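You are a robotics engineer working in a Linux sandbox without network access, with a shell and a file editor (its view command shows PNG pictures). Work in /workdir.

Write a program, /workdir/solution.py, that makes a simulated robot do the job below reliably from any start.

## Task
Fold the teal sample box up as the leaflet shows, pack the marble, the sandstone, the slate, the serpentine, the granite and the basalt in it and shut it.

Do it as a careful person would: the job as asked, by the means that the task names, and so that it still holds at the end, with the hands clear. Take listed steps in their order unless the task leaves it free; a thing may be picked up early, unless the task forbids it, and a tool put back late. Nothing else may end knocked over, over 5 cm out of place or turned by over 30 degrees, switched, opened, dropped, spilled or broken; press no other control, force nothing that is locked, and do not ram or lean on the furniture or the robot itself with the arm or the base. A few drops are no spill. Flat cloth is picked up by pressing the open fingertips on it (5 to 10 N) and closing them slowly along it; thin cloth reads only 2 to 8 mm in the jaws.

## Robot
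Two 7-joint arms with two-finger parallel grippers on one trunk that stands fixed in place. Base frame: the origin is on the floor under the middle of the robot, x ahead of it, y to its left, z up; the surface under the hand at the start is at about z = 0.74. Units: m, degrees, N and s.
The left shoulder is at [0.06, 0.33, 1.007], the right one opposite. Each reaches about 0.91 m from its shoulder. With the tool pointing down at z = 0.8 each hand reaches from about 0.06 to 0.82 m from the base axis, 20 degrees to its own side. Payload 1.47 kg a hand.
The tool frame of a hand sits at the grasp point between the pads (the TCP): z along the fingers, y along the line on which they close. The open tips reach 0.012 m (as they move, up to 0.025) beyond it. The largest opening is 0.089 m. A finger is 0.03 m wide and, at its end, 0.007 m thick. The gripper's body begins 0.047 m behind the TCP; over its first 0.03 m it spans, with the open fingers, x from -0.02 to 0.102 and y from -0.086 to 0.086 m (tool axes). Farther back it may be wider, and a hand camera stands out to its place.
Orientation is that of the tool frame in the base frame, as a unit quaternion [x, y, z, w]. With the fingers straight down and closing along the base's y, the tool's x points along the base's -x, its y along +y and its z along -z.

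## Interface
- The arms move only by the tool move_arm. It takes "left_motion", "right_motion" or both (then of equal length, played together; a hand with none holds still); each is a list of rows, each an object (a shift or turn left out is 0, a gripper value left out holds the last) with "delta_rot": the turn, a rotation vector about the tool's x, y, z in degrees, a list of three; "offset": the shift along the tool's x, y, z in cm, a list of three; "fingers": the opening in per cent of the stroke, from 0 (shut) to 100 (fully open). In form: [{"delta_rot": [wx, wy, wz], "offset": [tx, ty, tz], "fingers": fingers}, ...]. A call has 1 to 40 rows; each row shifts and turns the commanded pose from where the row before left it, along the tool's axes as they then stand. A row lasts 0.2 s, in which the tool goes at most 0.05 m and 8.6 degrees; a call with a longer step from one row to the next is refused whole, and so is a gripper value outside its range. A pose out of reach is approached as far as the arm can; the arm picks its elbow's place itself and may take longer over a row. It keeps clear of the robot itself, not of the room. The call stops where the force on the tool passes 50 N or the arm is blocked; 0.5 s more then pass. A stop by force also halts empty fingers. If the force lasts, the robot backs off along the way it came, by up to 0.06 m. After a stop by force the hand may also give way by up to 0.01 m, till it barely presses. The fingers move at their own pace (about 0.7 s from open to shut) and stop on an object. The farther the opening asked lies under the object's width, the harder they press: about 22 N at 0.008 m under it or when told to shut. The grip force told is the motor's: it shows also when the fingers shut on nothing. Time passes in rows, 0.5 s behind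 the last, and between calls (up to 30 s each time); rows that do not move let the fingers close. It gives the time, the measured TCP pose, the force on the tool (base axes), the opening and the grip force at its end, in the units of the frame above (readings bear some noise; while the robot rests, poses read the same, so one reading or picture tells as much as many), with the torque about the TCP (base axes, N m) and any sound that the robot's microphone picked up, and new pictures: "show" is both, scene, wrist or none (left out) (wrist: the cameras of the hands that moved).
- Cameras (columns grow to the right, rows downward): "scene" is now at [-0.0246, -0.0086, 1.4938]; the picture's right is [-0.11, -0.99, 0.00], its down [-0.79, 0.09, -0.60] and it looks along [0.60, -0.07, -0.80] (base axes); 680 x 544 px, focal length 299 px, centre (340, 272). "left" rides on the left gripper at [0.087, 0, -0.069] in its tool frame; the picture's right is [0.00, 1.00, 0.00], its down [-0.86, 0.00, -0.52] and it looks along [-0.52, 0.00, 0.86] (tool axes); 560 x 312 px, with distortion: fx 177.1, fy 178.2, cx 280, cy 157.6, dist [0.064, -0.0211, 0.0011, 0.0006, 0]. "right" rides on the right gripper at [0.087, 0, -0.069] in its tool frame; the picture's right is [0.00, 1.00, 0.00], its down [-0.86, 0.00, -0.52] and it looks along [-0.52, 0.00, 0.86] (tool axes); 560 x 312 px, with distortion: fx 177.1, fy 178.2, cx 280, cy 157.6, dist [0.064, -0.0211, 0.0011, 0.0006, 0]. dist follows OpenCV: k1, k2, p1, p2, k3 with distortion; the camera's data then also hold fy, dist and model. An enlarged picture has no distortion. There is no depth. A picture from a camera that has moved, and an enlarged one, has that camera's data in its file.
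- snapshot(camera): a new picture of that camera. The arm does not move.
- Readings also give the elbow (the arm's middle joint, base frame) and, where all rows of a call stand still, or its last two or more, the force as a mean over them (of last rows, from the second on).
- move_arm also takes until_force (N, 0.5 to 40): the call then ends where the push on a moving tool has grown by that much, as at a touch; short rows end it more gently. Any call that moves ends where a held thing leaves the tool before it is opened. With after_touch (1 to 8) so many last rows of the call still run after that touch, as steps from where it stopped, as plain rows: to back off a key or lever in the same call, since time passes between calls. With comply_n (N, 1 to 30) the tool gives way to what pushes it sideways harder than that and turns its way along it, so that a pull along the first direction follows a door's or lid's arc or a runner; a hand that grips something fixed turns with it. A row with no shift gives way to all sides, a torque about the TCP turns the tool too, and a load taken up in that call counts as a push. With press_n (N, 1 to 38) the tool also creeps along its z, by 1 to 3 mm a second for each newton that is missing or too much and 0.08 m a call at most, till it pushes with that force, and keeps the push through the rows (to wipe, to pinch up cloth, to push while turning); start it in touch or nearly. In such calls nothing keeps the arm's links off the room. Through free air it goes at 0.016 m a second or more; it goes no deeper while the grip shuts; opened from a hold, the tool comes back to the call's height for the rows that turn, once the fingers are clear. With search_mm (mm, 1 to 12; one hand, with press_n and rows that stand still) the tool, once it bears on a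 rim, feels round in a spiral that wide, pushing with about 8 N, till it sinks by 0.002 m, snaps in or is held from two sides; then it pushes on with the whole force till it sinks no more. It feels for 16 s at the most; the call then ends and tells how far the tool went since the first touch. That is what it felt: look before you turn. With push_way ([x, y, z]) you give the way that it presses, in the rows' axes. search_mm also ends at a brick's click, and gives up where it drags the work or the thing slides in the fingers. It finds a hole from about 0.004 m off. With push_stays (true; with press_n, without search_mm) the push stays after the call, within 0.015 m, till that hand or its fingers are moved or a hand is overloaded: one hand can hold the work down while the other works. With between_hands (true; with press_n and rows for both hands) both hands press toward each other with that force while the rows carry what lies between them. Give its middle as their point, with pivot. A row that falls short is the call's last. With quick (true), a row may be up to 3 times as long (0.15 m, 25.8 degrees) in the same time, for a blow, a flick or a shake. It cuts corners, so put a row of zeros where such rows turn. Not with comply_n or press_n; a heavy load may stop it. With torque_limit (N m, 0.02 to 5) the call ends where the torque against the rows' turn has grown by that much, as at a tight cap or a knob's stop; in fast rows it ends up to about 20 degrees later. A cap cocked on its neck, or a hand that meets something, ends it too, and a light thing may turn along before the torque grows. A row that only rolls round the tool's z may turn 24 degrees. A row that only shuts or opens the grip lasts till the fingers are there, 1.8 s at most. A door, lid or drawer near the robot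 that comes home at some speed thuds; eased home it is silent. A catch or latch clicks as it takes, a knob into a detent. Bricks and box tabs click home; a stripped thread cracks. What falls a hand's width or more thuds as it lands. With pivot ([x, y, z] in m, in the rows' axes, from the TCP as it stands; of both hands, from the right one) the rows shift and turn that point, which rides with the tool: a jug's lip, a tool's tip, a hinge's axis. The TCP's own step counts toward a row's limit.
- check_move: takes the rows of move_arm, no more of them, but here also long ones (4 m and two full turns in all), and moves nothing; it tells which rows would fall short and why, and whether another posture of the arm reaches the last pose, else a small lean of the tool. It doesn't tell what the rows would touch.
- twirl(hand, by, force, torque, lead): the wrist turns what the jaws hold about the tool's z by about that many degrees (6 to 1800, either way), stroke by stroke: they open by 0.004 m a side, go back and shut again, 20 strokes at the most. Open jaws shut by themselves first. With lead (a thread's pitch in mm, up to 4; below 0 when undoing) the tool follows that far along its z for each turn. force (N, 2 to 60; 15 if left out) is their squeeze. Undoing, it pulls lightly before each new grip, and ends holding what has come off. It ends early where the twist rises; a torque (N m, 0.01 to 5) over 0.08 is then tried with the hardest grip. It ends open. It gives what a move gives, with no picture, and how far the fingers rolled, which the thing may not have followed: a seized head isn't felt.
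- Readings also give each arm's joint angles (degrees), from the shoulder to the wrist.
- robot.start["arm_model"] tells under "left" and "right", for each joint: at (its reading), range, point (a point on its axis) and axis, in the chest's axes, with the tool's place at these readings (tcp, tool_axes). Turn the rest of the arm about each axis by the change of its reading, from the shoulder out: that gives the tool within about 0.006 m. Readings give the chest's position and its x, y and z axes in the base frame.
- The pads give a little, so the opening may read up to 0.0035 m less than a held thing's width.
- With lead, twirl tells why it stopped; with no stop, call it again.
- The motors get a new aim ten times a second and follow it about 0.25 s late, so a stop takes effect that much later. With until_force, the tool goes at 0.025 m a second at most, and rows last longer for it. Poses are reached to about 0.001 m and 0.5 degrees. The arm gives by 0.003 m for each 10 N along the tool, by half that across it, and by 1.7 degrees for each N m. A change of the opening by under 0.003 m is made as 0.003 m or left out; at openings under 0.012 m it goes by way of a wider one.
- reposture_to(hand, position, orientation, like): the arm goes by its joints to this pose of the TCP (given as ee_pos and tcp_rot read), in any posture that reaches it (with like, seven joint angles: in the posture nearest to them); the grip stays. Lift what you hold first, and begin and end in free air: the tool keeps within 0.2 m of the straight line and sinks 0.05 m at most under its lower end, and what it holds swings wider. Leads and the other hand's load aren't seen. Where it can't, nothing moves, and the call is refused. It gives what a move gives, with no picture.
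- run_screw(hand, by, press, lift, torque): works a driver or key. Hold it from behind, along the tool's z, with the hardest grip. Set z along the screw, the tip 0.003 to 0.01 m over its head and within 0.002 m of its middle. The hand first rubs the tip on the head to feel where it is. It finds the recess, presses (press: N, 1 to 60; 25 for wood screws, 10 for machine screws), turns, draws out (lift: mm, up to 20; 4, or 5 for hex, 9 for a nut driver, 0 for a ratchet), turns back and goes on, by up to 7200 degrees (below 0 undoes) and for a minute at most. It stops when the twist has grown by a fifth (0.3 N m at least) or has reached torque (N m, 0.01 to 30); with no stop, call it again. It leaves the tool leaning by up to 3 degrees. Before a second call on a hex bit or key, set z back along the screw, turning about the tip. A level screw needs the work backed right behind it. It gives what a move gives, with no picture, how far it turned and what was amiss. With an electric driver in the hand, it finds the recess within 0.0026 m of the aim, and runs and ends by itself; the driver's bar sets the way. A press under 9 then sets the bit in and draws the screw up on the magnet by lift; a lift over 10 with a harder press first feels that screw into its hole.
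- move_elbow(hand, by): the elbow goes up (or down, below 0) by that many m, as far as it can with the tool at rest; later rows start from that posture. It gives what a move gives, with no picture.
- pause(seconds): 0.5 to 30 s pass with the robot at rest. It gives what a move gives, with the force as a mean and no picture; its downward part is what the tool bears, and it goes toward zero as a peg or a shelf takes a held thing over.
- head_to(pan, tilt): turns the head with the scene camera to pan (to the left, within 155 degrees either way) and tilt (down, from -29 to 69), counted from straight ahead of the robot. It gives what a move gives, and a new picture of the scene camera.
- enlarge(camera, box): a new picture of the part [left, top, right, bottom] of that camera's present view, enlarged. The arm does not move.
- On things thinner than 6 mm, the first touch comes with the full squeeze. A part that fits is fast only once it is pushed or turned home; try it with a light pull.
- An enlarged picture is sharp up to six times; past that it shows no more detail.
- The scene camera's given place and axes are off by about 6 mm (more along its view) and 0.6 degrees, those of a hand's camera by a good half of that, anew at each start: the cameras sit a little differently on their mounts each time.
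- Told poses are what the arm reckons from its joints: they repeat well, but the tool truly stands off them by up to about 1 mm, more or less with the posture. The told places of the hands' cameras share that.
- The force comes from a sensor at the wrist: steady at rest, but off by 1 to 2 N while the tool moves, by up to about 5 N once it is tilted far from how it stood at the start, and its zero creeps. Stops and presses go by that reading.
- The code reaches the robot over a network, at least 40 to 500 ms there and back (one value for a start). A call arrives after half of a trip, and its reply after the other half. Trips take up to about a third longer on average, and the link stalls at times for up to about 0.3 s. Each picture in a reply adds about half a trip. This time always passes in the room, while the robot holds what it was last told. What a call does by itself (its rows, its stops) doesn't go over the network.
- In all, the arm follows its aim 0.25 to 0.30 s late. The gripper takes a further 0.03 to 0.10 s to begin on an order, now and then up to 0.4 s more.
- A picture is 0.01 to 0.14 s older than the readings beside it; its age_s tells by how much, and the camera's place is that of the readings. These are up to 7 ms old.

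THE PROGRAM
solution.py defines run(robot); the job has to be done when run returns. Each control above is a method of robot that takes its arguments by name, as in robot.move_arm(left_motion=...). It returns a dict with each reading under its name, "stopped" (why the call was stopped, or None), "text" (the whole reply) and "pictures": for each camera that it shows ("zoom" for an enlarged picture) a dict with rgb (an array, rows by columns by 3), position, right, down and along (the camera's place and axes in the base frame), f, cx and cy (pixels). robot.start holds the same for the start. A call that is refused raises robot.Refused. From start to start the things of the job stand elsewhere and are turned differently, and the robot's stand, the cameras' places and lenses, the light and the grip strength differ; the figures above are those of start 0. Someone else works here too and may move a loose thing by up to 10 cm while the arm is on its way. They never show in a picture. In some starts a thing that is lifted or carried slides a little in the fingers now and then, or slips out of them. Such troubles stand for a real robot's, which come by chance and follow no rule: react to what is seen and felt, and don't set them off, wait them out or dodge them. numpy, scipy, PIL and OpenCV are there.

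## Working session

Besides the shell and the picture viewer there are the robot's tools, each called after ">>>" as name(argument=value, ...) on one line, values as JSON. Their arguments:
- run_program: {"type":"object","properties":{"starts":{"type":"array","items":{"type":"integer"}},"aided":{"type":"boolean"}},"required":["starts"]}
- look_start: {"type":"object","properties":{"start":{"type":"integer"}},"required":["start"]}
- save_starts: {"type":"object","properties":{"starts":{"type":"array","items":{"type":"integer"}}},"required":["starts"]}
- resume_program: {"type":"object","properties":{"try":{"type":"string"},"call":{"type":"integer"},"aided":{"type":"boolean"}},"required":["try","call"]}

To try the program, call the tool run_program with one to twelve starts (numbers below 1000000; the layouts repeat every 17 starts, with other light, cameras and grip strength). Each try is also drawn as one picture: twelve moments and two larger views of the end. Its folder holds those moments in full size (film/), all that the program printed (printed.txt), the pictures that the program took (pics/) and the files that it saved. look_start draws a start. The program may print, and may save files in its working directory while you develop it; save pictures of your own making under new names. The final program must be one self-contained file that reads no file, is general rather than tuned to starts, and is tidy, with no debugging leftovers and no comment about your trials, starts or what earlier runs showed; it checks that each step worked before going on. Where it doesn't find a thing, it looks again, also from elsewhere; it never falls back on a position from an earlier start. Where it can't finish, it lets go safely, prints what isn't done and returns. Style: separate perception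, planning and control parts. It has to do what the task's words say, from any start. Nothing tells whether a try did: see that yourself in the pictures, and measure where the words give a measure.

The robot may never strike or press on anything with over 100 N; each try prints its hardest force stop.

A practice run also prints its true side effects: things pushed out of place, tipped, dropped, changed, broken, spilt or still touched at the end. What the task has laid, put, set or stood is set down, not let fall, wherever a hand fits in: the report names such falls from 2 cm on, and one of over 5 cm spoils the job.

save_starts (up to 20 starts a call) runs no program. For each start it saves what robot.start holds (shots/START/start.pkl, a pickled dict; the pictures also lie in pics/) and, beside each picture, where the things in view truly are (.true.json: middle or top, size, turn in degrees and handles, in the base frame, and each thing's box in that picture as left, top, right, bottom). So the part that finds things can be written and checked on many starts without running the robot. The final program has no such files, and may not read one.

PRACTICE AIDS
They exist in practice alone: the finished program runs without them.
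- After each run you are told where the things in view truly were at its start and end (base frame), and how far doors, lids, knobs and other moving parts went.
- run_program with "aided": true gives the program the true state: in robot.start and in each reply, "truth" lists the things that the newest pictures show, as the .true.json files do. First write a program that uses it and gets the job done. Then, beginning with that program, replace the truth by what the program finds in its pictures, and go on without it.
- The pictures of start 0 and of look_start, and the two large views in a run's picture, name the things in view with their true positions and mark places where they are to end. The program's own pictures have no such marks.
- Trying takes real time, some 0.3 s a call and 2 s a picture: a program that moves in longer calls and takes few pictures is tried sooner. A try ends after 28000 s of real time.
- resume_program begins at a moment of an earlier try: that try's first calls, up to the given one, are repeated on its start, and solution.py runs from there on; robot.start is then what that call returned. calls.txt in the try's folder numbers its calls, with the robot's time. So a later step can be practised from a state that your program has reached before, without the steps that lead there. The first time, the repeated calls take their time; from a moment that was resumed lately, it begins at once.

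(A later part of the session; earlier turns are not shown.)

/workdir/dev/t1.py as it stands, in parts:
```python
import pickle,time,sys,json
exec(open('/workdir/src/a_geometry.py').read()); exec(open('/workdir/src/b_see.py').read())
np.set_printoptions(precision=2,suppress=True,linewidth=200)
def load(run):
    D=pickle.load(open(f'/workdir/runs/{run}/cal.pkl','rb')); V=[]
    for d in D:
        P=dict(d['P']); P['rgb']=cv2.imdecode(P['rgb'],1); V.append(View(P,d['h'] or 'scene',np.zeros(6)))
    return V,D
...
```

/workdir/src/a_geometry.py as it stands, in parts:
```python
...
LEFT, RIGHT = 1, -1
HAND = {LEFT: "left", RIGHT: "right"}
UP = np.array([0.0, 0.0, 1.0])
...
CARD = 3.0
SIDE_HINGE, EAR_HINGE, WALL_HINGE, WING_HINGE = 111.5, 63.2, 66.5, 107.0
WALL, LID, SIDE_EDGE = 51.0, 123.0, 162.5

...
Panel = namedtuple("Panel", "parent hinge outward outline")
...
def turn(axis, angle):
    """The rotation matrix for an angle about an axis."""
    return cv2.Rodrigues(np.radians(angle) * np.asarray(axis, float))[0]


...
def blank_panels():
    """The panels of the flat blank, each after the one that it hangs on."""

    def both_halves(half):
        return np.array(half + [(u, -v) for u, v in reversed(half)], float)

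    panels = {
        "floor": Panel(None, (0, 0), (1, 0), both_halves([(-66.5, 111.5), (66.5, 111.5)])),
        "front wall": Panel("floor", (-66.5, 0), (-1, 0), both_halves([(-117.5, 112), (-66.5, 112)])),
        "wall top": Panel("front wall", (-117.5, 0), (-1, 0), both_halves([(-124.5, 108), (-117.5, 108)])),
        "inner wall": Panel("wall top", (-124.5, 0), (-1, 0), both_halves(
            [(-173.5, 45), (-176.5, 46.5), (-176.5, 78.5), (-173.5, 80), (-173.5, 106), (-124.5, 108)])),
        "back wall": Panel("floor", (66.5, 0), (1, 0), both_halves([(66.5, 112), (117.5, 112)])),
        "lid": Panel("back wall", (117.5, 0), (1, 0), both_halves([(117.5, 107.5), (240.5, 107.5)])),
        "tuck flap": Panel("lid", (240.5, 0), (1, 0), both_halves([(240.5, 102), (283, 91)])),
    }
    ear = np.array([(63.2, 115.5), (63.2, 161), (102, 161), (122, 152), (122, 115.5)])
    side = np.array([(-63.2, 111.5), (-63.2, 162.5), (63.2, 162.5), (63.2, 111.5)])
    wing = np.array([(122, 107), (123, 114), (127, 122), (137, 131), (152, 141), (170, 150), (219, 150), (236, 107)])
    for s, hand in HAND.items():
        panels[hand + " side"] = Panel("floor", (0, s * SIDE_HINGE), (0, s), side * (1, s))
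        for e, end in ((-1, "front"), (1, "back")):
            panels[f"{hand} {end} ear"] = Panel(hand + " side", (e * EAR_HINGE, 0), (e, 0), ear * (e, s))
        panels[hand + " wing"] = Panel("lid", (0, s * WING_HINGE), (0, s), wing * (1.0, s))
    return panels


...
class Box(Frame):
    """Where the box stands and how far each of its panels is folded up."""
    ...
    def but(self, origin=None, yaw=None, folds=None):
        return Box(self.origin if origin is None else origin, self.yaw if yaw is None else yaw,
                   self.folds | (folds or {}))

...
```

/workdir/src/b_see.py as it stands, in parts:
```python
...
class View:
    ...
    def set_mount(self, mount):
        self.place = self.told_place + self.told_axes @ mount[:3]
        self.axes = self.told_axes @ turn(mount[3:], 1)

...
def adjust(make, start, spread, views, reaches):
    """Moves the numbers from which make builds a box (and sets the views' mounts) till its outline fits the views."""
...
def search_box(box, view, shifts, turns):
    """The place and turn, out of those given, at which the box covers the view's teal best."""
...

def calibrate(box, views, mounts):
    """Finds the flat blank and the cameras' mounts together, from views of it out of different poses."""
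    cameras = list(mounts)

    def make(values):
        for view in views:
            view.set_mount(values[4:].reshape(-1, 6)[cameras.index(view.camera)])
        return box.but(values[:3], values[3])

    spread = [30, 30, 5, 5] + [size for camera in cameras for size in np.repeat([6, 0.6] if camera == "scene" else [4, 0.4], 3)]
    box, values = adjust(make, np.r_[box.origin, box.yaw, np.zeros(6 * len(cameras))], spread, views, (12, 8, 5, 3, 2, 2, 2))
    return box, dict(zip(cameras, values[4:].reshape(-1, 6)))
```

>>> run_program(starts=[8,12,1], aided=true)

```text
start 8: the program ran to its end; ended at 36 s after 20 calls; force stops 0; side effects: none; picture: runs/049_start8/film.png
truly, at the start (base frame, m): teal sample box middle [0.586, 0.04, 0.741], turned -65.0 degrees; marble middle [0.476, 0.338, 0.75], turned -155.0 degrees; teal sample box inside top [0.587, 0.041, 0.743], turned -65.0 degrees; sandstone middle [0.637, -0.342, 0.75], turned 80.0 degrees; slate middle [0.683, -0.197, 0.75], turned -176.0 degrees; serpentine middle [0.685, 0.346, 0.75], turned 11.0 degrees; granite middle [0.586, 0.294, 0.75], turned -45.0 degrees; basalt middle [0.754, -0.313, 0.75], turned -34.0 degrees; teal sample box left front ear middle [0.444, 0.125, 0.741], turned to -0.0 degrees (shut 90.0, open 0.0); teal sample box left side middle [0.527, 0.164, 0.741], turned to 0.0 degrees (shut 90.0, open 0.0); teal sample box left back ear middle [0.61, 0.203, 0.741], turned to 0.0 degrees (shut 90.0, open 0.0); teal sample box front wall middle [0.503, 0.001, 0.741], turned to -0.0 degrees (shut 90.0, open 0.0); teal sample box wall top middle [0.476, -0.011, 0.741], turned to -0.0 degrees (shut 90.0, open 0.0); teal sample box inner wall middle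 [0.451, -0.024, 0.741], turned to -0.0 degrees (shut 90.0, open 0.0); teal sample box back wall middle [0.669, 0.08, 0.741], turned to -0.0 degrees (shut 90.0, open 0.0); teal sample box left lid wing middle [0.697, 0.232, 0.741], turned to 0.0 degrees (shut 90.0, open 0.0)
truly, at the end (base frame, m): teal sample box middle [0.586, 0.04, 0.741], turned -65.0 degrees; marble middle [0.476, 0.338, 0.75], turned -155.0 degrees; teal sample box inside top [0.587, 0.041, 0.743], turned -65.0 degrees; sandstone middle [0.637, -0.342, 0.75], turned 80.0 degrees; slate middle [0.683, -0.197, 0.75], turned -176.0 degrees; serpentine middle [0.685, 0.346, 0.75], turned 11.0 degrees; granite middle [0.586, 0.294, 0.75], turned -45.0 degrees; basalt middle [0.754, -0.313, 0.75], turned -34.0 degrees; teal sample box left side middle [0.527, 0.164, 0.741], turned to 0.0 degrees (shut 90.0, open 0.0); teal sample box left front ear middle [0.444, 0.125, 0.741], turned to -0.0 degrees (shut 90.0, open 0.0); teal sample box left back ear middle [0.61, 0.203, 0.741], turned to 0.0 degrees (shut 90.0, open 0.0); teal sample box right front ear middle [0.561, -0.123, 0.741], turned to -0.0 degrees (shut 90.0, open 0.0); teal sample box left lid wing middle [0.697, 0.232, 0.741], turned to 0.0 degrees (shut 90.0, open 0.0)
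truly, parts that move: teal sample box left front ear turns from 90 (shut) to 0 (open) degrees: -0 at the start, -0 to -0 on the way, -0 at the end; teal sample box left side turns from 90 (shut) to 0 (open) degrees: 0 at the start, 0 to 0 on the way, 0 at the end; teal sample box left back ear turns from 90 (shut) to 0 (open) degrees: 0 at the start, 0 to 0 on the way, 0 at the end; teal sample box front wall turns from 90 (shut) to 0 (open) degrees: -0 at the start, -0 to -0 on the way, -0 at the end; teal sample box wall top turns from 90 (shut) to 0 (open) degrees: -0 at the start, -0 to -0 on the way, -0 at the end; teal sample box inner wall turns from 90 (shut) to 0 (open) degrees: -0 at the start, -0 to -0 on the way, -0 at the end; teal sample box back wall turns from 90 (shut) to 0 (open) degrees: -0 at the start, -0 to -0 on the way, -0 at the end; teal sample box left lid wing turns from 90 (shut) to 0 (open) degrees: 0 at the start, 0 to 0 on the way, 0 at the end
[1] rep left [  6. -26. -18. 135.  -8.  70.  -7.] [4.7, -25.3, -16.9, 134.8, -7.4, 69.7, -8.1]
[2] rep right [  6. -25. -18. 135.  -8.  70.  -7.] [5.6, -25.5, -17.5, 134.9, -7.9, 69.7, -7.7]
[7.6, 6.8, 25.3, 111.3, -14.4, 50.7, -49.6]
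[16.1, 23.5, 32.0, 91.2, -26.2, 60.1, -33.7]

start 12: the program ran to its end; ended at 36 s after 20 calls; force stops 0; side effects: none; picture: runs/049_start12/film.png
truly, at the start (base frame, m): teal sample box middle [0.587, 0.066, 0.741], turned -115.0 degrees; marble middle [0.441, 0.395, 0.75], turned -144.0 degrees; teal sample box inside top [0.589, 0.066, 0.743], turned -115.0 degrees; sandstone middle [0.627, -0.171, 0.75], turned 90.0 degrees; slate middle [0.746, -0.181, 0.75], turned 57.0 degrees; serpentine middle [0.668, 0.344, 0.75], turned 31.0 degrees; granite middle [0.557, 0.351, 0.75], turned 158.0 degrees; basalt middle [0.516, -0.247, 0.75], turned 128.0 degrees; teal sample box right front ear middle [0.445, -0.018, 0.741], turned to -0.0 degrees (shut 90.0, open 0.0); teal sample box right side middle [0.529, -0.058, 0.741], turned to 0.0 degrees (shut 90.0, open 0.0); teal sample box right back ear middle [0.612, -0.097, 0.741], turned to 0.0 degrees (shut 90.0, open 0.0); teal sample box front wall middle [0.504, 0.106, 0.741], turned to -0.0 degrees (shut 90.0, open 0.0); teal sample box wall top middle [0.478, 0.118, 0.741], turned to -0.0 degrees (shut 90.0, open 0.0); teal sample box inner wall middle [0.452, 0.13, 0.741], turned to -0.0 degrees (shut 90.0, open 0.0); teal sample box left front ear middle [0.562, 0.23, 0.741], turned to -0.0 degrees (shut 90.0, open 0.0); teal sample box back wall middle [0.671, 0.027, 0.741], turned to -0.0 degrees (shut 90.0, open 0.0)
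truly, at the end (base frame, m): teal sample box middle [0.587, 0.066, 0.741], turned -115.0 degrees; marble middle [0.441, 0.395, 0.75], turned -144.0 degrees; teal sample box inside top [0.589, 0.066, 0.743], turned -115.0 degrees; sandstone middle [0.627, -0.171, 0.75], turned 90.0 degrees; slate middle [0.746, -0.181, 0.75], turned 57.0 degrees; serpentine middle [0.668, 0.344, 0.75], turned 31.0 degrees; granite middle [0.557, 0.351, 0.75], turned 158.0 degrees; basalt middle [0.516, -0.247, 0.75], turned 128.0 degrees; teal sample box left front ear middle [0.562, 0.23, 0.741], turned to -0.0 degrees (shut 90.0, open 0.0); teal sample box inner wall middle [0.452, 0.13, 0.741], turned to -0.0 degrees (shut 90.0, open 0.0); teal sample box wall top middle [0.478, 0.118, 0.741], turned to -0.0 degrees (shut 90.0, open 0.0); teal sample box front wall middle [0.504, 0.106, 0.741], turned to -0.0 degrees (shut 90.0, open 0.0); teal sample box left side middle [0.646, 0.19, 0.741], turned to 0.0 degrees (shut 90.0, open 0.0)
truly, parts that move: teal sample box right front ear turns from 90 (shut) to 0 (open) degrees: -0 at the start, -0 to -0 on the way, -0 at the end; teal sample box right side turns from 90 (shut) to 0 (open) degrees: 0 at the start, 0 to 0 on the way, 0 at the end; teal sample box right back ear turns from 90 (shut) to 0 (open) degrees: 0 at the start, 0 to 0 on the way, 0 at the end; teal sample box front wall turns from 90 (shut) to 0 (open) degrees: -0 at the start, -0 to -0 on the way, -0 at the end; teal sample box wall top turns from 90 (shut) to 0 (open) degrees: -0 at the start, -0 to -0 on the way, -0 at the end; teal sample box inner wall turns from 90 (shut) to 0 (open) degrees: -0 at the start, -0 to -0 on the way, -0 at the end; teal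 sample box left front ear turns from 90 (shut) to 0 (open) degrees: -0 at the start, -0 to -0 on the way, -0 at the end; teal sample box back wall turns from 90 (shut) to 0 (open) degrees: -0 at the start, -0 to -0 on the way, -0 at the end
[1] rep left [  6. -26. -18. 135.  -8.  70.  -7.] [6.4, -25.4, -18.3, 134.7, -8.1, 69.9, -7.5]
[2] rep right [  6. -25. -18. 135.  -8.  70.  -7.] [4.9, -25.4, -17.0, 134.8, -7.7, 69.7, -7.7]
[9.8, 8.6, 24.8, 109.1, -15.4, 51.4, -47.5]
[14.1, 21.0, 31.8, 94.3, -24.9, 58.7, -35.3]

start 1: the program ran to its end; ended at 35 s after 20 calls; force stops 0; side effects: none; picture: runs/049_start1/film.png
truly, at the start (base frame, m): teal sample box middle [0.528, 0.156, 0.741], turned -108.0 degrees; marble middle [0.73, 0.339, 0.75], turned 42.0 degrees; teal sample box inside top [0.529, 0.155, 0.743], turned -108.0 degrees; sandstone middle [0.412, -0.112, 0.75], turned -125.0 degrees; slate middle [0.501, -0.122, 0.75], turned 127.0 degrees; serpentine middle [0.467, 0.378, 0.75], turned -156.0 degrees; granite middle [0.627, 0.449, 0.75], turned -120.0 degrees; basalt middle [0.624, -0.232, 0.75], turned 41.0 degrees; teal sample box right side middle [0.486, 0.025, 0.741], turned to 0.0 degrees (shut 90.0, open 0.0); teal sample box right back ear middle [0.574, -0.003, 0.741], turned to 0.0 degrees (shut 90.0, open 0.0); teal sample box right front ear middle [0.398, 0.053, 0.741], turned to -0.0 degrees (shut 90.0, open 0.0); teal sample box inner wall middle [0.385, 0.201, 0.741], turned to -0.0 degrees (shut 90.0, open 0.0); teal sample box wall top middle [0.412, 0.193, 0.741], turned to -0.0 degrees (shut 90.0, open 0.0); teal sample box right lid wing middle [0.663, -0.02, 0.741], turned to 0.0 degrees (shut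 90.0, open 0.0); teal sample box front wall middle [0.44, 0.184, 0.741], turned to -0.0 degrees (shut 90.0, open 0.0); teal sample box left front ear middle [0.481, 0.314, 0.741], turned to -0.0 degrees (shut 90.0, open 0.0)
truly, at the end (base frame, m): teal sample box middle [0.528, 0.156, 0.741], turned -108.0 degrees; marble middle [0.73, 0.339, 0.75], turned 42.0 degrees; teal sample box inside top [0.529, 0.155, 0.743], turned -108.0 degrees; sandstone middle [0.412, -0.112, 0.75], turned -125.0 degrees; slate middle [0.501, -0.122, 0.75], turned 127.0 degrees; serpentine middle [0.467, 0.378, 0.75], turned -156.0 degrees; granite middle [0.627, 0.449, 0.75], turned -120.0 degrees; basalt middle [0.624, -0.232, 0.75], turned 41.0 degrees; teal sample box left front ear middle [0.481, 0.314, 0.741], turned to -0.0 degrees (shut 90.0, open 0.0); teal sample box left side middle [0.569, 0.286, 0.741], turned to 0.0 degrees (shut 90.0, open 0.0); teal sample box inner wall middle [0.385, 0.201, 0.741], turned to -0.0 degrees (shut 90.0, open 0.0); teal sample box wall top middle [0.412, 0.193, 0.741], turned to -0.0 degrees (shut 90.0, open 0.0); teal sample box front wall middle [0.44, 0.184, 0.741], turned to -0.0 degrees (shut 90.0, open 0.0); teal sample box left back ear middle [0.657, 0.258, 0.741], turned to 0.0 degrees (shut 90.0, open 0.0); teal sample box back wall middle [0.616, 0.128, 0.741], turned to -0.0 degrees (shut 90.0, open 0.0); teal sample box right front ear middle [0.398, 0.053, 0.741], turned to -0.0 degrees (shut 90.0, open 0.0)
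truly, parts that move: teal sample box right side turns from 90 (shut) to 0 (open) degrees: 0 at the start, 0 to 0 on the way, 0 at the end; teal sample box right back ear turns from 90 (shut) to 0 (open) degrees: 0 at the start, 0 to 0 on the way, 0 at the end; teal sample box right front ear turns from 90 (shut) to 0 (open) degrees: -0 at the start, -0 to -0 on the way, -0 at the end; teal sample box inner wall turns from 90 (shut) to 0 (open) degrees: -0 at the start, -0 to -0 on the way, -0 at the end; teal sample box wall top turns from 90 (shut) to 0 (open) degrees: -0 at the start, -0 to -0 on the way, -0 at the end; teal sample box right lid wing turns from 90 (shut) to 0 (open) degrees: 0 at the start, 0 to 0 on the way, 0 at the end; teal sample box front wall turns from 90 (shut) to 0 (open) degrees: -0 at the start, -0 to -0 on the way, -0 at the end; teal sample box left front ear turns from 90 (shut) to 0 (open) degrees: -0 at the start, -0 to -0 on the way, -0 at the end
[1] rep left [  6. -26. -18. 135.  -8.  70.  -7.] [4.9, -25.2, -17.1, 134.6, -7.5, 69.9, -8.1]
[2] rep right [  6. -25. -18. 135.  -8.  70.  -7.] [4.9, -25.4, -17.1, 134.8, -7.6, 69.8, -7.8]
[12.1, -10.8, 13.8, 130.5, -5.4, 46.6, -60.9]
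[23.8, 29.0, 36.8, 84.4, -32.5, 65.9, -22.4]
```

```bash
cd /workdir && python3 - <<'E'
s=open('src/a_geometry.py').read()
s=s.replace("[(-117.5, 112), (-66.5, 112)]","[(-117.5, 113), (-66.5, 113)]").replace("[(-124.5, 108), (-117.5, 108)]","[(-124.5, 109.1), (-117.5, 109.1)]")
s=s.replace("(-173.5, 106), (-124.5, 108)]","(-173.5, 106.1), (-124.5, 109)]").replace("[(66.5, 112), (117.5, 112)]","[(66.5, 111.6), (117.5, 111.6)]")
s=s.replace("[(117.5, 107.5), (240.5, 107.5)]","[(117.5, 107.7), (240.5, 107.7)]").replace("[(240.5, 102), (283, 91)]","[(240.5, 102.2), (283.1, 90.5)]")
a=s.index("    ear = np.array"); b=s.index("    return panels")
s=s[:a]+'''    ear = np.array([(0, 115.3), (0, 160.8), (38.5, 160.8), (58.7, 151), (58.7, 115.3)])
    side = np.array([(EAR_HINGE[FRONT], SIDE_HINGE), (EAR_HINGE[FRONT], SIDE_EDGE), (EAR_HINGE[BACK], SIDE_EDGE),
                     (EAR_HINGE[BACK], SIDE_HINGE)])
    wing = np.array([(123.9, 107), (124.8, 113), (128.8, 120.5), (137.6, 130.2), (152.3, 140.5), (170.5, 150.1),
                     (217.3, 150.1), (234.1, 107)])
    for s, hand in HAND.items():
        panels[hand + " side"] = Panel("floor", (0, s * SIDE_HINGE), (0, s), side * (1, s))
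        for e, end in END.items():
            panels[f"{hand} {end} ear"] = Panel(hand + " side", (EAR_HINGE[e], 0), (e, 0), ear * (e, s) + (EAR_HINGE[e], 0))
        panels[hand + " wing"] = Panel("lid", (0, s * WING_HINGE), (0, s), wing * (1, s))
'''+s[b:]
s=s.replace("SIDE_HINGE, EAR_HINGE, WALL_HINGE, WING_HINGE = 111.5, 63.2, 66.5, 107.0\nWALL, LID, SIDE_EDGE = 51.0, 123.0, 162.5","SIDE_HINGE, WALL_HINGE, WING_HINGE = 111.5, 66.5, 107.0\nEAR_HINGE = {FRONT: -64.0, BACK: 63.2}\nWALL, LID, SIDE_EDGE = 51.0, 123.0, 162.7")
s=s.replace('HAND = {LEFT: "left", RIGHT: "right"}','FRONT, BACK = -1, 1\nHAND = {LEFT: "left", RIGHT: "right"}\nEND = {FRONT: "front", BACK: "back"}')
open('src/a_geometry.py','w').write(s)
E
python3 dev/t2.py | awk 'NR<=6 || /\[ ?-?[1-9]\.[0-9]+ *[^]]*\]$/' ; python3 dev/t1.py 048_start0 049_start8 049_start12 049_start1 | grep -A2 scene
```

```text
0 [522.79 -87.84 741.92] 6.34 {'scene': array([ 0.19,  1.48,  2.35, -0.21, -0.34,  0.28])} 0.98
1 [522.35 165.5  738.4 ] -16.96 {'scene': array([ 0.16, -0.93, -2.18,  0.73, -0.28,  0.23])} 0.98
4 [521.09 129.07 735.35] 26.19 {'scene': array([ 0.16, -4.39, -5.06, -0.78, -0.2 ,  0.18])} 0.98
8 [579.77  38.61 740.12] 25.6 {'scene': array([-0.12,  0.08,  0.16, -0.03,  0.16, -0.16])} 0.98
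12 [596.34  72.31 734.72] -25.57 {'scene': array([-0.02, -5.44, -5.31, -0.31, -0.09,  0.09])} 0.97
16 [430.96 -11.36 742.7 ] -0.25 {'scene': array([-0.26,  2.63,  2.88, -0.01,  0.28, -0.32])} 0.98
front wall [-1.  0.] [-118. -111.] [1.28 1.02]
[530.33 -86.93 738.99] 6.5389578892143145 {'scene': array([ 0.27, -2.49,  9.14, -0.21, -0.46,  0.12]), 'left': array([-1.95, -0.64, -1.82, -0.19,  0.14,  0.25]), 'right': array([-0.46, -0.97,  5.82, -0.37,  0.13,  0.07])} 1.1240577697753906
truth [0.529, -0.088, 0.741] 6.0
[0.98, 0.9, 0.92, 0.94, 0.89, 0.94, 0.93]
--
[585.65  40.79 739.36] 25.66853547055768 {'scene': array([-2.38, -3.6 ,  4.49, -0.02,  0.12, -0.21]), 'left': array([ 1.07,  1.69,  0.58,  0.17,  0.48, -0.08]), 'right': array([-1.4 , -3.2 , -7.61, -0.26,  0.13, -0.16])} 1.00972580909729
truth [0.586, 0.04, 0.741] 25.0
[0.98, 0.93, 0.93, 0.93, 0.85, 0.88, 0.9]
--
[586.99  65.65 739.63] -24.56125668416769 {'scene': array([ 14.38,  -0.97, -17.49,  -0.34,  -0.78,  -0.63]), 'left': array([ 1.4 ,  0.03,  0.22,  0.07,  0.9 , -0.78]), 'right': array([ 3.53, -1.78, -4.61, -0.16, -0.23, -0.6 ])} 0.9891204833984375
truth [0.587, 0.066, 0.741] -25.0
[0.97, 0.9, 0.93, 0.94, 0.86, 0.9, 0.93]
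--
[527.74 155.07 738.87] -16.996299504893184 {'scene': array([10.76, -3.72, -0.56,  0.73, -0.24,  0.26]), 'left': array([-0.56, -1.37,  1.82, -0.51,  0.36, -0.51]), 'right': array([-2.08, -0.59, -4.29, -0.38,  0.29, -0.68])} 1.0318067073822021
truth [0.528, 0.156, 0.741] -18.0
[0.98, 0.87, 0.94, 0.93, 0.93, 0.93, 0.94]
```

```bash
cd /workdir && python3 - <<'E'
s=open('src/b_see.py').read()
a=s.index("def calibrate")
s=s[:a]+'''def calibrate(box, views):
    """Finds the flat blank and the cameras' mounts together, from views of it out of different poses."""
    cameras = sorted({view.camera for view in views})
    mount_spread = np.array([4, 4, 8, 0.4, 0.4, 0.4])
    pose_spread = np.repeat([0.5, 0.07], 3)

    def make(values):
        mounts, slips = np.split(values[4:].reshape(-1, 6), [len(cameras)])
        for view, slip in zip(views, slips):
            view.set_mount(mounts[cameras.index(view.camera)] + slip)
        return box.but(values[:3], values[3])

    spread = np.concatenate([[30, 30, 3, 5]] + [mount_spread * (1 if name == "scene" else 0.6) for name in cameras]
                            + [pose_spread * (0.01 if view.camera == "scene" else 1) for view in views])
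    start = np.r_[box.origin, box.yaw, np.zeros(len(spread) - 4)]
    box, values = adjust(make, start, spread, views, (12, 8, 5, 3, 2, 2))
    return box, dict(zip(cameras, values[4:].reshape(-1, 6)))

'''
open('src/b_see.py','w').write(s)
E
cat > dev/t3.py <<'E'
exec(open('/workdir/dev/t1.py').read().split('if __name__')[0])
def truepose(D):
    T={}
    for d in D:
        for x in d['truth'] or []: T[x['name']]=x
    M={'left side':(-.4,137),'right side':(-.4,-137),'back wall':(92,0),'front wall':(-92,0),'left front ear':(-93.3,138),'right front ear':(-93.3,-138),'left back ear':(92.5,138),'right back ear':(92.5,-138),'':(0,0)}
    A=[];B=[]
    for k,m in M.items():
        n=('teal sample box '+k).strip()
        if n in T: A.append(m); B.append(np.array(T[n]['centre'][:2])*1000)
    A=np.array(A,float);B=np.array(B); a=A-A.mean(0); b=B-B.mean(0); y=np.arctan2(np.sum(a[:,0]*b[:,1]-a[:,1]*b[:,0]),np.sum(a*b))
    return B.mean(0)-turn(UP,np.degrees(y))[:2,:2]@A.mean(0),np.degrees(y),len(A)
for run in sys.argv[1:]:
    V,D=load(run); t=time.time(); c,y,n=truepose(D)
    b=Box([520,0,740],0); b=search_box(b,V[0],np.arange(-200,201,10.),np.arange(-40,41,4.))
    b,_=adjust(lambda v:b.but([v[0],v[1],740],v[2]),[*b.origin[:2],b.yaw],[30,30,5],[V[1]],(14,8,4,2))
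    for sel in ([4,5,6,7,8,9],[4,5,6],[7,8,9],[4,6,7,9]):
        b2,m=calibrate(b,[V[1]]+[V[i] for i in sel]); print(run,sel,b2.origin-[*c,740],round(b2.yaw-y,2),n,m if len(sel)==6 else '')
E
python3 dev/t3.py 048_start0 049_start8 049_start12 049_start1
```

```text
048_start0 [4, 5, 6, 7, 8, 9] [ 0.42  0.82 -0.27] 0.06 9 {'left': array([-1.27,  0.08, -2.46, -0.15,  0.07,  0.23]), 'right': array([-0.4 , -0.17,  5.16, -0.32,  0.11,  0.09]), 'scene': array([ 0.02, -2.5 ,  8.37, -0.2 , -0.43,  0.14])}
048_start0 [4, 5, 6] [ 0.5   0.56 -0.61] 0.01 9 
048_start0 [7, 8, 9] [ 0.34  1.04 -0.4 ] 0.11 9 
048_start0 [4, 6, 7, 9] [0.34 0.85 0.79] 0.14 9 
049_start8 [4, 5, 6, 7, 8, 9] [-0.43  0.47 -0.64] 0.17 9 {'left': array([2.07, 1.34, 0.61, 0.11, 0.3 , 0.06]), 'right': array([-0.5 , -2.13, -7.48, -0.13, -0.01, -0.02]), 'scene': array([-3.7 , -3.23,  4.27, -0.02,  0.2 , -0.1 ])}
049_start8 [4, 5, 6] [-0.78 -0.29 -0.94] 0.13 9 
049_start8 [7, 8, 9] [ 0.05  1.27 -1.79] 0.27 9 
049_start8 [4, 6, 7, 9] [-0.61  0.54 -0.72] 0.28 9 
049_start12 [4, 5, 6, 7, 8, 9] [-0.22  0.08 -0.47] -0.05 9 {'left': array([ 3.22, -0.13,  0.04,  0.05,  0.44, -0.16]), 'right': array([ 2.41, -0.51, -4.28,  0.01, -0.26,  0.07]), 'scene': array([  5.76,  -1.52, -16.23,  -0.31,  -0.23,  -0.09])}
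049_start12 [4, 5, 6] [-1.27 -0.34 -0.25] -0.39 9 
049_start12 [7, 8, 9] [ 1.13  1.14 -2.7 ] -0.08 9 
049_start12 [4, 6, 7, 9] [-0.21  0.32 -0.91] -0.15 9 
049_start1 [4, 5, 6, 7, 8, 9] [-0.42 -0.22 -0.69] 0.12 9 {'left': array([ 1.71, -1.22,  1.33, -0.5 , -0.04, -0.1 ]), 'right': array([-0.78,  0.38, -4.49, -0.28, -0.01, -0.22]), 'scene': array([ 5.22, -3.74, -1.31,  0.72,  0.08,  0.67])}
049_start1 [4, 5, 6] [-1.48  0.13  0.76] 0.05 9 
049_start1 [7, 8, 9] [ 0.52 -0.05 -2.14] 0.06 9 
049_start1 [4, 6, 7, 9] [-0.36  0.06 -0.47] 0.06 9 
```

```bash
cd /workdir && ls runs/035_start0 runs/045_start0; for r in 033 034 035 036 037; do echo == $r; cut -c1-230 runs/${r}_start0/printed.txt | grep -v "^   T:" | head -24; done; sed -n 92,123p runs/035_start0/calls.txt | cut -c1-150
```

```text
runs/035_start0:
a.png
calls.txt
film
film.png
pics
printed.txt
solution.py

runs/045_start0:
calls.txt
film
film.png
k0.png
k1.png
k2.png
k3.png
pics
printed.txt
solution.py
== 033
[3] regrip | l [ 38.4 111.7  18.1] F=[-0.4  0.6  0.2] g=2.9
[7] up | r [-86.3 -15.5  88.1] F=[-1.9 -1.2  0.3] g=0.0
[8] roll105 | l [ 40.5 114.   18. ] F=[4.  0.4 0.7] g=3.6 | r [-24.4 -14.2  58.3] F=[-5.9 -0.8 12.8] g=0.0
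[10] roll160 | l [ 37.7 112.1  17.9] F=[-0.1 -0.4  2. ] g=3.2 | r [-34.  -14.4  31.2] F=[2.4 0.4 5. ] g=0.0
[12] low | l [ 38.  112.4  17.9] F=[-2.1 -0.5  2.5] g=2.9 | r [-21.6 -14.5  14.9] F=[1.5 0.1 3.8] g=0.0
[14] hold | l [ 38.  112.5  17.9] F=[-0.4 -0.5  1.4] g=2.9 | r [-20.7 -14.9   6.5] F=[-5.8 -2.9 21.6] g=0.0
[16] free | l [ 37.9 111.   85.7] F=[-0.3  0.2  0.5] g=13.9 | r [-20.5 -14.8   6.5] F=[-5.9 -2.9 21.8] g=0.0
[20] down | l [-51.9  81.4  15.7] F=[-0.4  0.4  0.4] g=52.0 | r [-19.2 -14.8   6.5] F=[-5.1 -1.4 21.1] g=0.0
[21] pinch36 0.0 | l [-52.4  81.6  16.3] F=[-0.5  0.4  0.2] g=36.0 | r [-19.2 -14.8   6.5] F=[-4.9 -1.5 20.9] g=0.0
[23] pinch22 4.0 | l [-55.2  81.7  16.3] F=[ 2.1 -1.3  0.4] g=24.0 | r [-18.9 -14.9   6.2] F=[-4.9 -1.2 20.8] g=0.0
[25] pinch8 21.1 | l [-57.5  82.   16.5] F=[ 5.3 -1.3  0.2] g=21.1 | r [-19.1 -14.7   6.2] F=[-5.7 -1.4 21.2] g=0.0
[27] pinch0 20.0 | l [-58.5  81.8  16.4] F=[ 5.6 -1.   0.3] g=21.1 | r [-19.3 -14.5   6.2] F=[-5.8 -1.1 21.2] g=0.0
== 034
[1] down | l [-50.1  78.4   6.3] F=[-0.4  0.3  0.4] g=52.0
[2] pinch36 3.1 | l [-50.2  78.7   5. ] F=[ 4.5 -1.3  0.3] g=37.2
[5] pinch22 7.7 | l [-55.3  79.3   3.7] F=[-0.7  2.8  0.4] g=25.2
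[7] pinch0 19.1 | l [-58.7  79.4   4.6] F=[ 0.8  2.1 -1.1] g=16.3
[9] pinch0 14.9 | l [-59.3  79.4   4.5] F=[0.  3.  0.1] g=13.9
[11] tilt5 21.4 | l [-60.2  79.3   4.7] F=[ 2.   3.2 -0.2] g=11.2
[13] tilt10 22.0 | l [-60.3  79.1   5.2] F=[ 3.1  2.1 -4.9] g=13.7
[15] tilt0 17.4 | l [-61.1  79.    4.6] F=[-2.5  4.8  0.2] g=9.2
== 035
[1] ease | l [-61.1  76.7   9.4] F=[-2.3 -0.8  0.4] g=12.0
[4] open | l [-61.1  77.    8.6] F=[-0.4  0.6  0.1] g=19.9
[8] press6 | l [-60.4  77.   53.1] F=[-2.4  2.9  7.1] g=0.0 ## heard: click, click
[10] press12 | l [-59.5  77.1  53. ] F=[-2.3  4.1 11.9] g=0.0
[12] press20 | l [-59.2  77.1  52.5] F=[-5.7  7.  19.7] g=0.0
angles: [19.3, 23.4, 2.3, 123.7, 26.9, 30.7, 81.7]
right_elbow: [0.2151, -0.2741, 1.2549]
left joints allow a turn about the tool's z of: [350.0, -70.0]
chest position: [-0.0008, 0.0002, 1.007]
chest axes: [[1.0, 0.0, 0.0009], [0.0, 1.0, -0.0002], [-0.0009, 0.0002, 1.0]]
head pan, tilt: [-6.4, 52.8]
== 036
[4] ear90 | l [ 79.3 101.1   7.8] F=[0.5 0.1 0.7] g=54.4
[5] ear135 | l [41.1 99.9  7.6] F=[0.2 0.1 0.1] g=32.4
[6] pinch | l [ 32.7 104.8   8.2] F=[ 1.4  1.7 -0.2] g=17.5
!! [11] None ['left hand out of reach, approached as far as the arm can: row 4 (row 4: the arm is stretched; short by 0.004 m and 3.0 degrees)']
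inner wall=93.5; front wall=89.4; wall top=85.6; right front ear=89.6; right side=89.0; left back ear=94.5; left front ear=89.6; back wall=0.0; left side=89.6; box=[0.538, -0.092, 0.741] -84.0 tilt 0
== 037
[4] grip | l [ 29.7 112.   36. ] F=[-1.9  2.4  0.3] g=3.2
[11] ear90 | r [  80.5 -100.5    7.3] F=[ 1.  -0.3 -0.3] g=54.0
[12] ear135 | r [ 41.6 -99.4   6.6] F=[ 0.6 -0.4  0. ] g=31.9
[13] pinch | r [  33.9 -105.7    8. ] F=[ 2.3 -2.9 -0.2] g=17.3
[18] moved | l [ 29.  112.6  36.1] F=[0.2 1.2 1.8] g=2.9
[20] pitched | l [102.  112.1  39.4] F=[-0.7  1.   2.1] g=2.9
[22] back | l [ 27.9 112.   38. ] F=[0.6 0.2 3. ] g=2.9
92 220.2 s move_arm
93 221.7 s move_arm
94 223.2 s move_arm
95 223.5 s snapshot
96 224.0 s enlarge
97 226.4 s move_arm
98 226.7 s enlarge
99 228.7 s move_arm
100 229.1 s enlarge
101 230.7 s move_arm
102 231.0 s enlarge
103 233.1 s move_arm
104 233.4 s enlarge
105 235.4 s move_arm
106 235.8 s enlarge
107 238.2 s move_arm
108 238.6 s enlarge
109 240.2 s move_arm
110 240.5 s snapshot
111 241.1 s enlarge
112 242.9 s move_arm
113 243.2 s enlarge
114 246.0 s move_arm
115 246.3 s enlarge
116 248.6 s move_arm
117 248.9 s enlarge
118 251.1 s move_arm
119 251.4 s enlarge
120 253.7 s move_arm
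121 254.0 s enlarge
122 255.5 s move_arm
123 255.8 s enlarge
```

```bash
cd /workdir && for r in 034 035 037 043 045; do echo "== $r"; awk '/^def main/{p=1} p' runs/${r}_start0/solution.py | cut -c1-260; done; grep "T:" runs/034_start0/printed.txt | cut -c1-200 | tail -3; cut -c1-200 runs/043_start0/printed.txt | head -20;  cut -c1-200 runs/045_start0/printed.txt | head -20
```

```text
== 034
def main(g):
    B=Box([0.5345,-0.092],6.4); s=1; v=78; h="left"; R=outward(B,1)
    def P(c,w,gap,f=None,R=R): return G(B,(c,s*v,w),R,gap)[:2]+(pct(gap if f is None else f),)
    mv(g,h,[P(-50,15,52),P(-50,6,52)],step=0.005); st(g,B,"down",[h])
    for c,gap,f in ((-52,36,36),(-55,24,22),(-58,18,0),(-59,16,0)):
        mv(g,h,[P(c,6,gap,f)]*3,step=0.003); st(g,B,f"pinch{f} {g.last[h+'_gripper_force']}",[h]); look(g,B,up=False)
    for t in (5,10,0):
        mv(g,h,[P(-59,6+t*0.15,16,0,R=B.tool([sd(t),0,-cd(t)],[0,1,0]))]*3,ang=2); st(g,B,f"tilt{t} {g.last[h+'_gripper_force']}",[h]); look(g,B,up=False)
== 035
def main(g):
    B=Box([0.5365,-0.092],6.4); s=1; v=78; h="left"; R=outward(B,1)
    def P(c,w,gap,f=None,R=R): return G(B,(c,s*v,w),R,gap)[:2]+(pct(gap if f is None else f),)
    mv(g,h,[P(-62.5,7,12,12)]*3); st(g,B,"ease",[h]); look(g,B,up=False)
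    mv(g,h,[P(-62.5,7,20)]*3); st(g,B,"open",[h]); look(g,B,up=False)
    mv(g,h,[P(-62.5,65,20),P(-62.5,65,0),P(-62.5,65,0),P(-62.5,65,0),P(-62.5,57,0)]); look(g,B,up=False)
    for n in (6,12,20):
        hold(g,h,n,[0,0,-1],rows=6); st(g,B,f"press{n}",[h]); look(g,B,up=False)
    print(g.last["text"][-300:])
    lift(g,B,h,100); look(g,B,"a")
== 037
def main(g):
    B=Box([0.537,-0.092],6.4); g.verbose=False
    mv(g,"left",[G(B,(35,140,130),lean(B,55),44)])
    grip_side(g,B,1,u=30,t=55,w=36); look(g,B,"g")
    lift(g,B,"right",100); mv(g,"right",[G(B,(100,-150,100),B.tool([0,0,-1],[1,0,0]))])
    ear(g,B,-1,1,gap_end=18); g.verbose=True; look(g,B,"e4")
    mv(g,"right",[G(B,(0,-260,150),B.tool([0,0,-1],[1,0,0]))])
    carry_box(g,B,"left",Box(B.p(-90,0,0),6.4)); st(g,B,"moved",["left"]); look(g,B)
    P=g.cmd["left"]
    pitch(g,B,"left",P,66.5,range(-5,-96,-5)); st(g,B,"pitched",["left"]); look(g,B,"p",up=False,half=110); g.r.pause(seconds=3)
    pitch(g,B,"left",P,66.5,range(-90,1,5)); st(g,B,"back",["left"]); look(g,B,up=False)
    carry_box(g,B,"left",Box([0.45,-0.07],0)); look(g,B,"q",up=False,half=110)
    p,R=g.cmd["left"]; mv(g,"left",[(p,R,pct(30))]*3+[(p+[0,0,.08],R,None)]); look(g,B)
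== 043
def main(g):
    B=Box([0.445,-0.07],-0.7); g.watch=("lid flap",)
    print([(k,g.last[k]) for k in g.last if "joint" in k or "elbow" in k])
    both(g,lambda s:[corner(B,s,90,e,94,x=76,lean_eps=l) for e,l in zip(np.linspace(140,156,8),np.linspace(138,115,8))],step=0.008); st(g,B,"in"); g.r.pause(seconds=3); look(g,B,"c2",(30,0,80),110,up=False)
    both(g,lambda s:[corner(B,s,90,e,60,back=b,x=76,lean_eps=115) for e,b in ((156,0),(146,2),(136,6),(120,30))],step=0.008); st(g,B,"out"); look(g,B,"c3",(30,0,80),110,up=False)
    g.r.pause(seconds=10); look(g,B,up=False)
== 045
def main(g):
    B=Box([0.442,-0.071],-0.7); g.watch=("lid flap",)
    both(g,lambda s:[(g.pose(HAND[s])[0]+[0.03,s*0.06,0.08],None,None)])
    rep(g,"left",*G(B,(105,120,230),B.tool([0,0,-1],[1,0,0]))[:2])
    rep(g,"right",*G(B,(-30,-120,230),outward(B,-1))[:2])
    tuck_in(g,B,v=10)
   T: Lfear=89.6 inner=108.5 fwall=89.8 top=70.4 Lside=88.6 Rfear=89.6 Rside=88.6 bwall=-0.0 box=[0.536, -0.092, 0.741] -84.0 tilt 0
   T: Lfear=89.6 inner=108.6 fwall=89.8 top=70.1 Lside=88.6 Rfear=89.6 Rside=88.6 bwall=-0.6 box=[0.536, -0.092, 0.742] -83.0 tilt 1
   T: Lfear=89.6 inner=101.5 fwall=89.9 top=79.0 Lside=88.8 Rfear=89.6 Rside=88.8 bwall=0.0 box=[0.537, -0.092, 0.741] -84.0 tilt 0
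[('left_joint angles', [133.7, 43.7, -84.7, 152.2, -15.1, -6.1, 125.3]), ('left_elbow', [-0.045, 0.1448, 1.2162]), ('right_joint angles', [-53.2, -52.7, 79.2, 167.8, -43.5, -30.3, 138.5]), ('right_elb
[1] in | l [ -4.  104.   83.4] F=[-1.1  5.6  4. ] g=43.2 | r [  -3.5 -104.    84.6] F=[ 0.8 -5.5  3.6] g=42.0
   T: Rwing=92.1 Lwing=93.2 Rside=89.0 Lside=89.7 lid=62.0 Rbear=92.6 Lbear=93.0 lid flap=64.7 top=85.6 inner=93.6 fwall=89.4 box=[0.444, -0.071, 0.741] -91.0 tilt 0
       lid flap [-61.  -1.  96.] pivot [-44.  -1. 109.]
[4] out | l [ 40.5 111.8 124. ] F=[-0.5  0.2  0.6] g=70.3 | r [  41.5 -111.9  123.9] F=[ 0.  -2.   0.5] g=70.1
   T: Rwing=86.6 Lwing=87.5 Rside=89.0 Rbear=92.6 Lside=89.7 Lbear=93.0 lid=52.8 lid flap=64.7 bwall=88.5 top=85.6 inner=93.6 box=[0.442, -0.071, 0.741] -91.0 tilt 0
       lid flap [-50.  -1. 120.] pivot [-31.  -0. 129.]
   T: Rwing=86.6 Lwing=87.5 Rside=89.0 Rbear=92.6 Lside=89.7 Lbear=93.0 lid=52.8 lid flap=64.7 bwall=88.5 top=85.6 inner=93.6 box=[0.442, -0.071, 0.741] -91.0 tilt 0
       lid flap [-50.  -1. 120.] pivot [-31.  -0. 129.]
[2] rep left [30. 17.  0. 90. -0. 72. 29.] [29.5, 17.3, 0.5, 90.3, -0.1, 72.1, 29.4]
[3] rep right [ 10. -19.  10. 131.   4.  68. 109.] [7.1, -19.6, 13.0, 131.6, 4.6, 67.4, 108.4]
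[5] stop | l [85.2 10.3 25.9] F=[-0.6  0.3  0.6] g=0.0
[7] fold | l [85.4 10.3 25.7] F=[0.6 0.1 0.8] g=0.0 | r [-31.4  -9.4  89.5] F=[-1.8  0.3  2.5] g=35.2
   T: lid flap=97.2 bwall=87.5 lid=66.7 top=85.6 inner=93.6 fwall=89.4 Rwing=87.1 Lwing=87.7 Lside=89.6 Rside=89.0 box=[0.442, -0.071, 0.741] -91.0 tilt 0
       lid flap [-48.   0.  86.] pivot [-41.   0. 106.]
[10] in | l [85.6 10.3 25.6] F=[1.  0.2 0.8] g=0.0 | r [-36.7  -9.4  69.1] F=[-2.6 -2.4  2.7] g=36.0
   T: lid flap=96.7 bwall=87.4 top=85.6 lid=77.6 inner=93.6 fwall=89.4 Rwing=87.4 Lwing=87.8 Lside=89.6 Rside=88.9 box=[0.442, -0.071, 0.741] -91.0 tilt 0
       lid flap [-53.   0.  63.] pivot [-49.   0.  84.]
[12] down | l [85.2 10.2 25.6] F=[-0.4  0.4  1. ] g=0.0 | r [-53.6  -9.3  55.1] F=[-0.3 -1.7  3.7] g=61.9
   T: top=85.6 bwall=89.8 lid flap=90.8 inner=93.6 fwall=89.4 lid=89.2 Lwing=87.9 Rwing=87.8 Lside=89.6 Rside=89.1 box=[0.442, -0.071, 0.741] -91.0 tilt 0
       lid flap [-56.   0.  33.] pivot [-56.   0.  54.]
   T: bwall=89.8 Lbear=93.0 top=85.6 lid=89.3 lid flap=90.7 inner=93.6 fwall=89.4 Lwing=87.9 Lside=89.6 Rwing=87.8 Rside=89.1 box=[0.442, -0.071, 0.741] -91.0 tilt 0
       lid flap [-56.   0.  33.] pivot [-56.   0.  54.]
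[17] press | l [85.2 10.2 25.7] F=[-0.2  0.4  0.7] g=0.0 | r [-40.2   0.4  47.5] F=[-2.4 -4.4 17. ] g=0.0
   T: top=85.6 bwall=87.8 inner=93.6 lid flap=84.4 fwall=89.5 lid=95.3 Lbear=90.5 Lwing=88.0 Lside=89.8 Rwing=88.0 Rside=89.8 box=[0.442, -0.071, 0.741] -91.0 tilt 0
       lid flap [-55.   0.  25.] pivot [-54.   0.  46.]
   T: Rside=89.8 Rwing=88.0 Lwing=88.0 Lside=89.8 Lbear=90.4 lid=95.3 top=85.6 inner=93.6 lid flap=84.5 fwall=89.5 bwall=87.8 box=[0.442, -0.071, 0.741] -91.0 tilt 0
       lid flap [-55.   0.  25.] pivot [-54.   0.  46.]
   T: Rside=89.8 Rwing=88.0 Lwing=88.0 Lside=89.8 Lbear=90.4 lid=95.3 top=85.6 inner=93.6 lid flap=84.5 fwall=89.5 bwall=87.8 box=[0.442, -0.071, 0.741] -91.0 tilt 0
```

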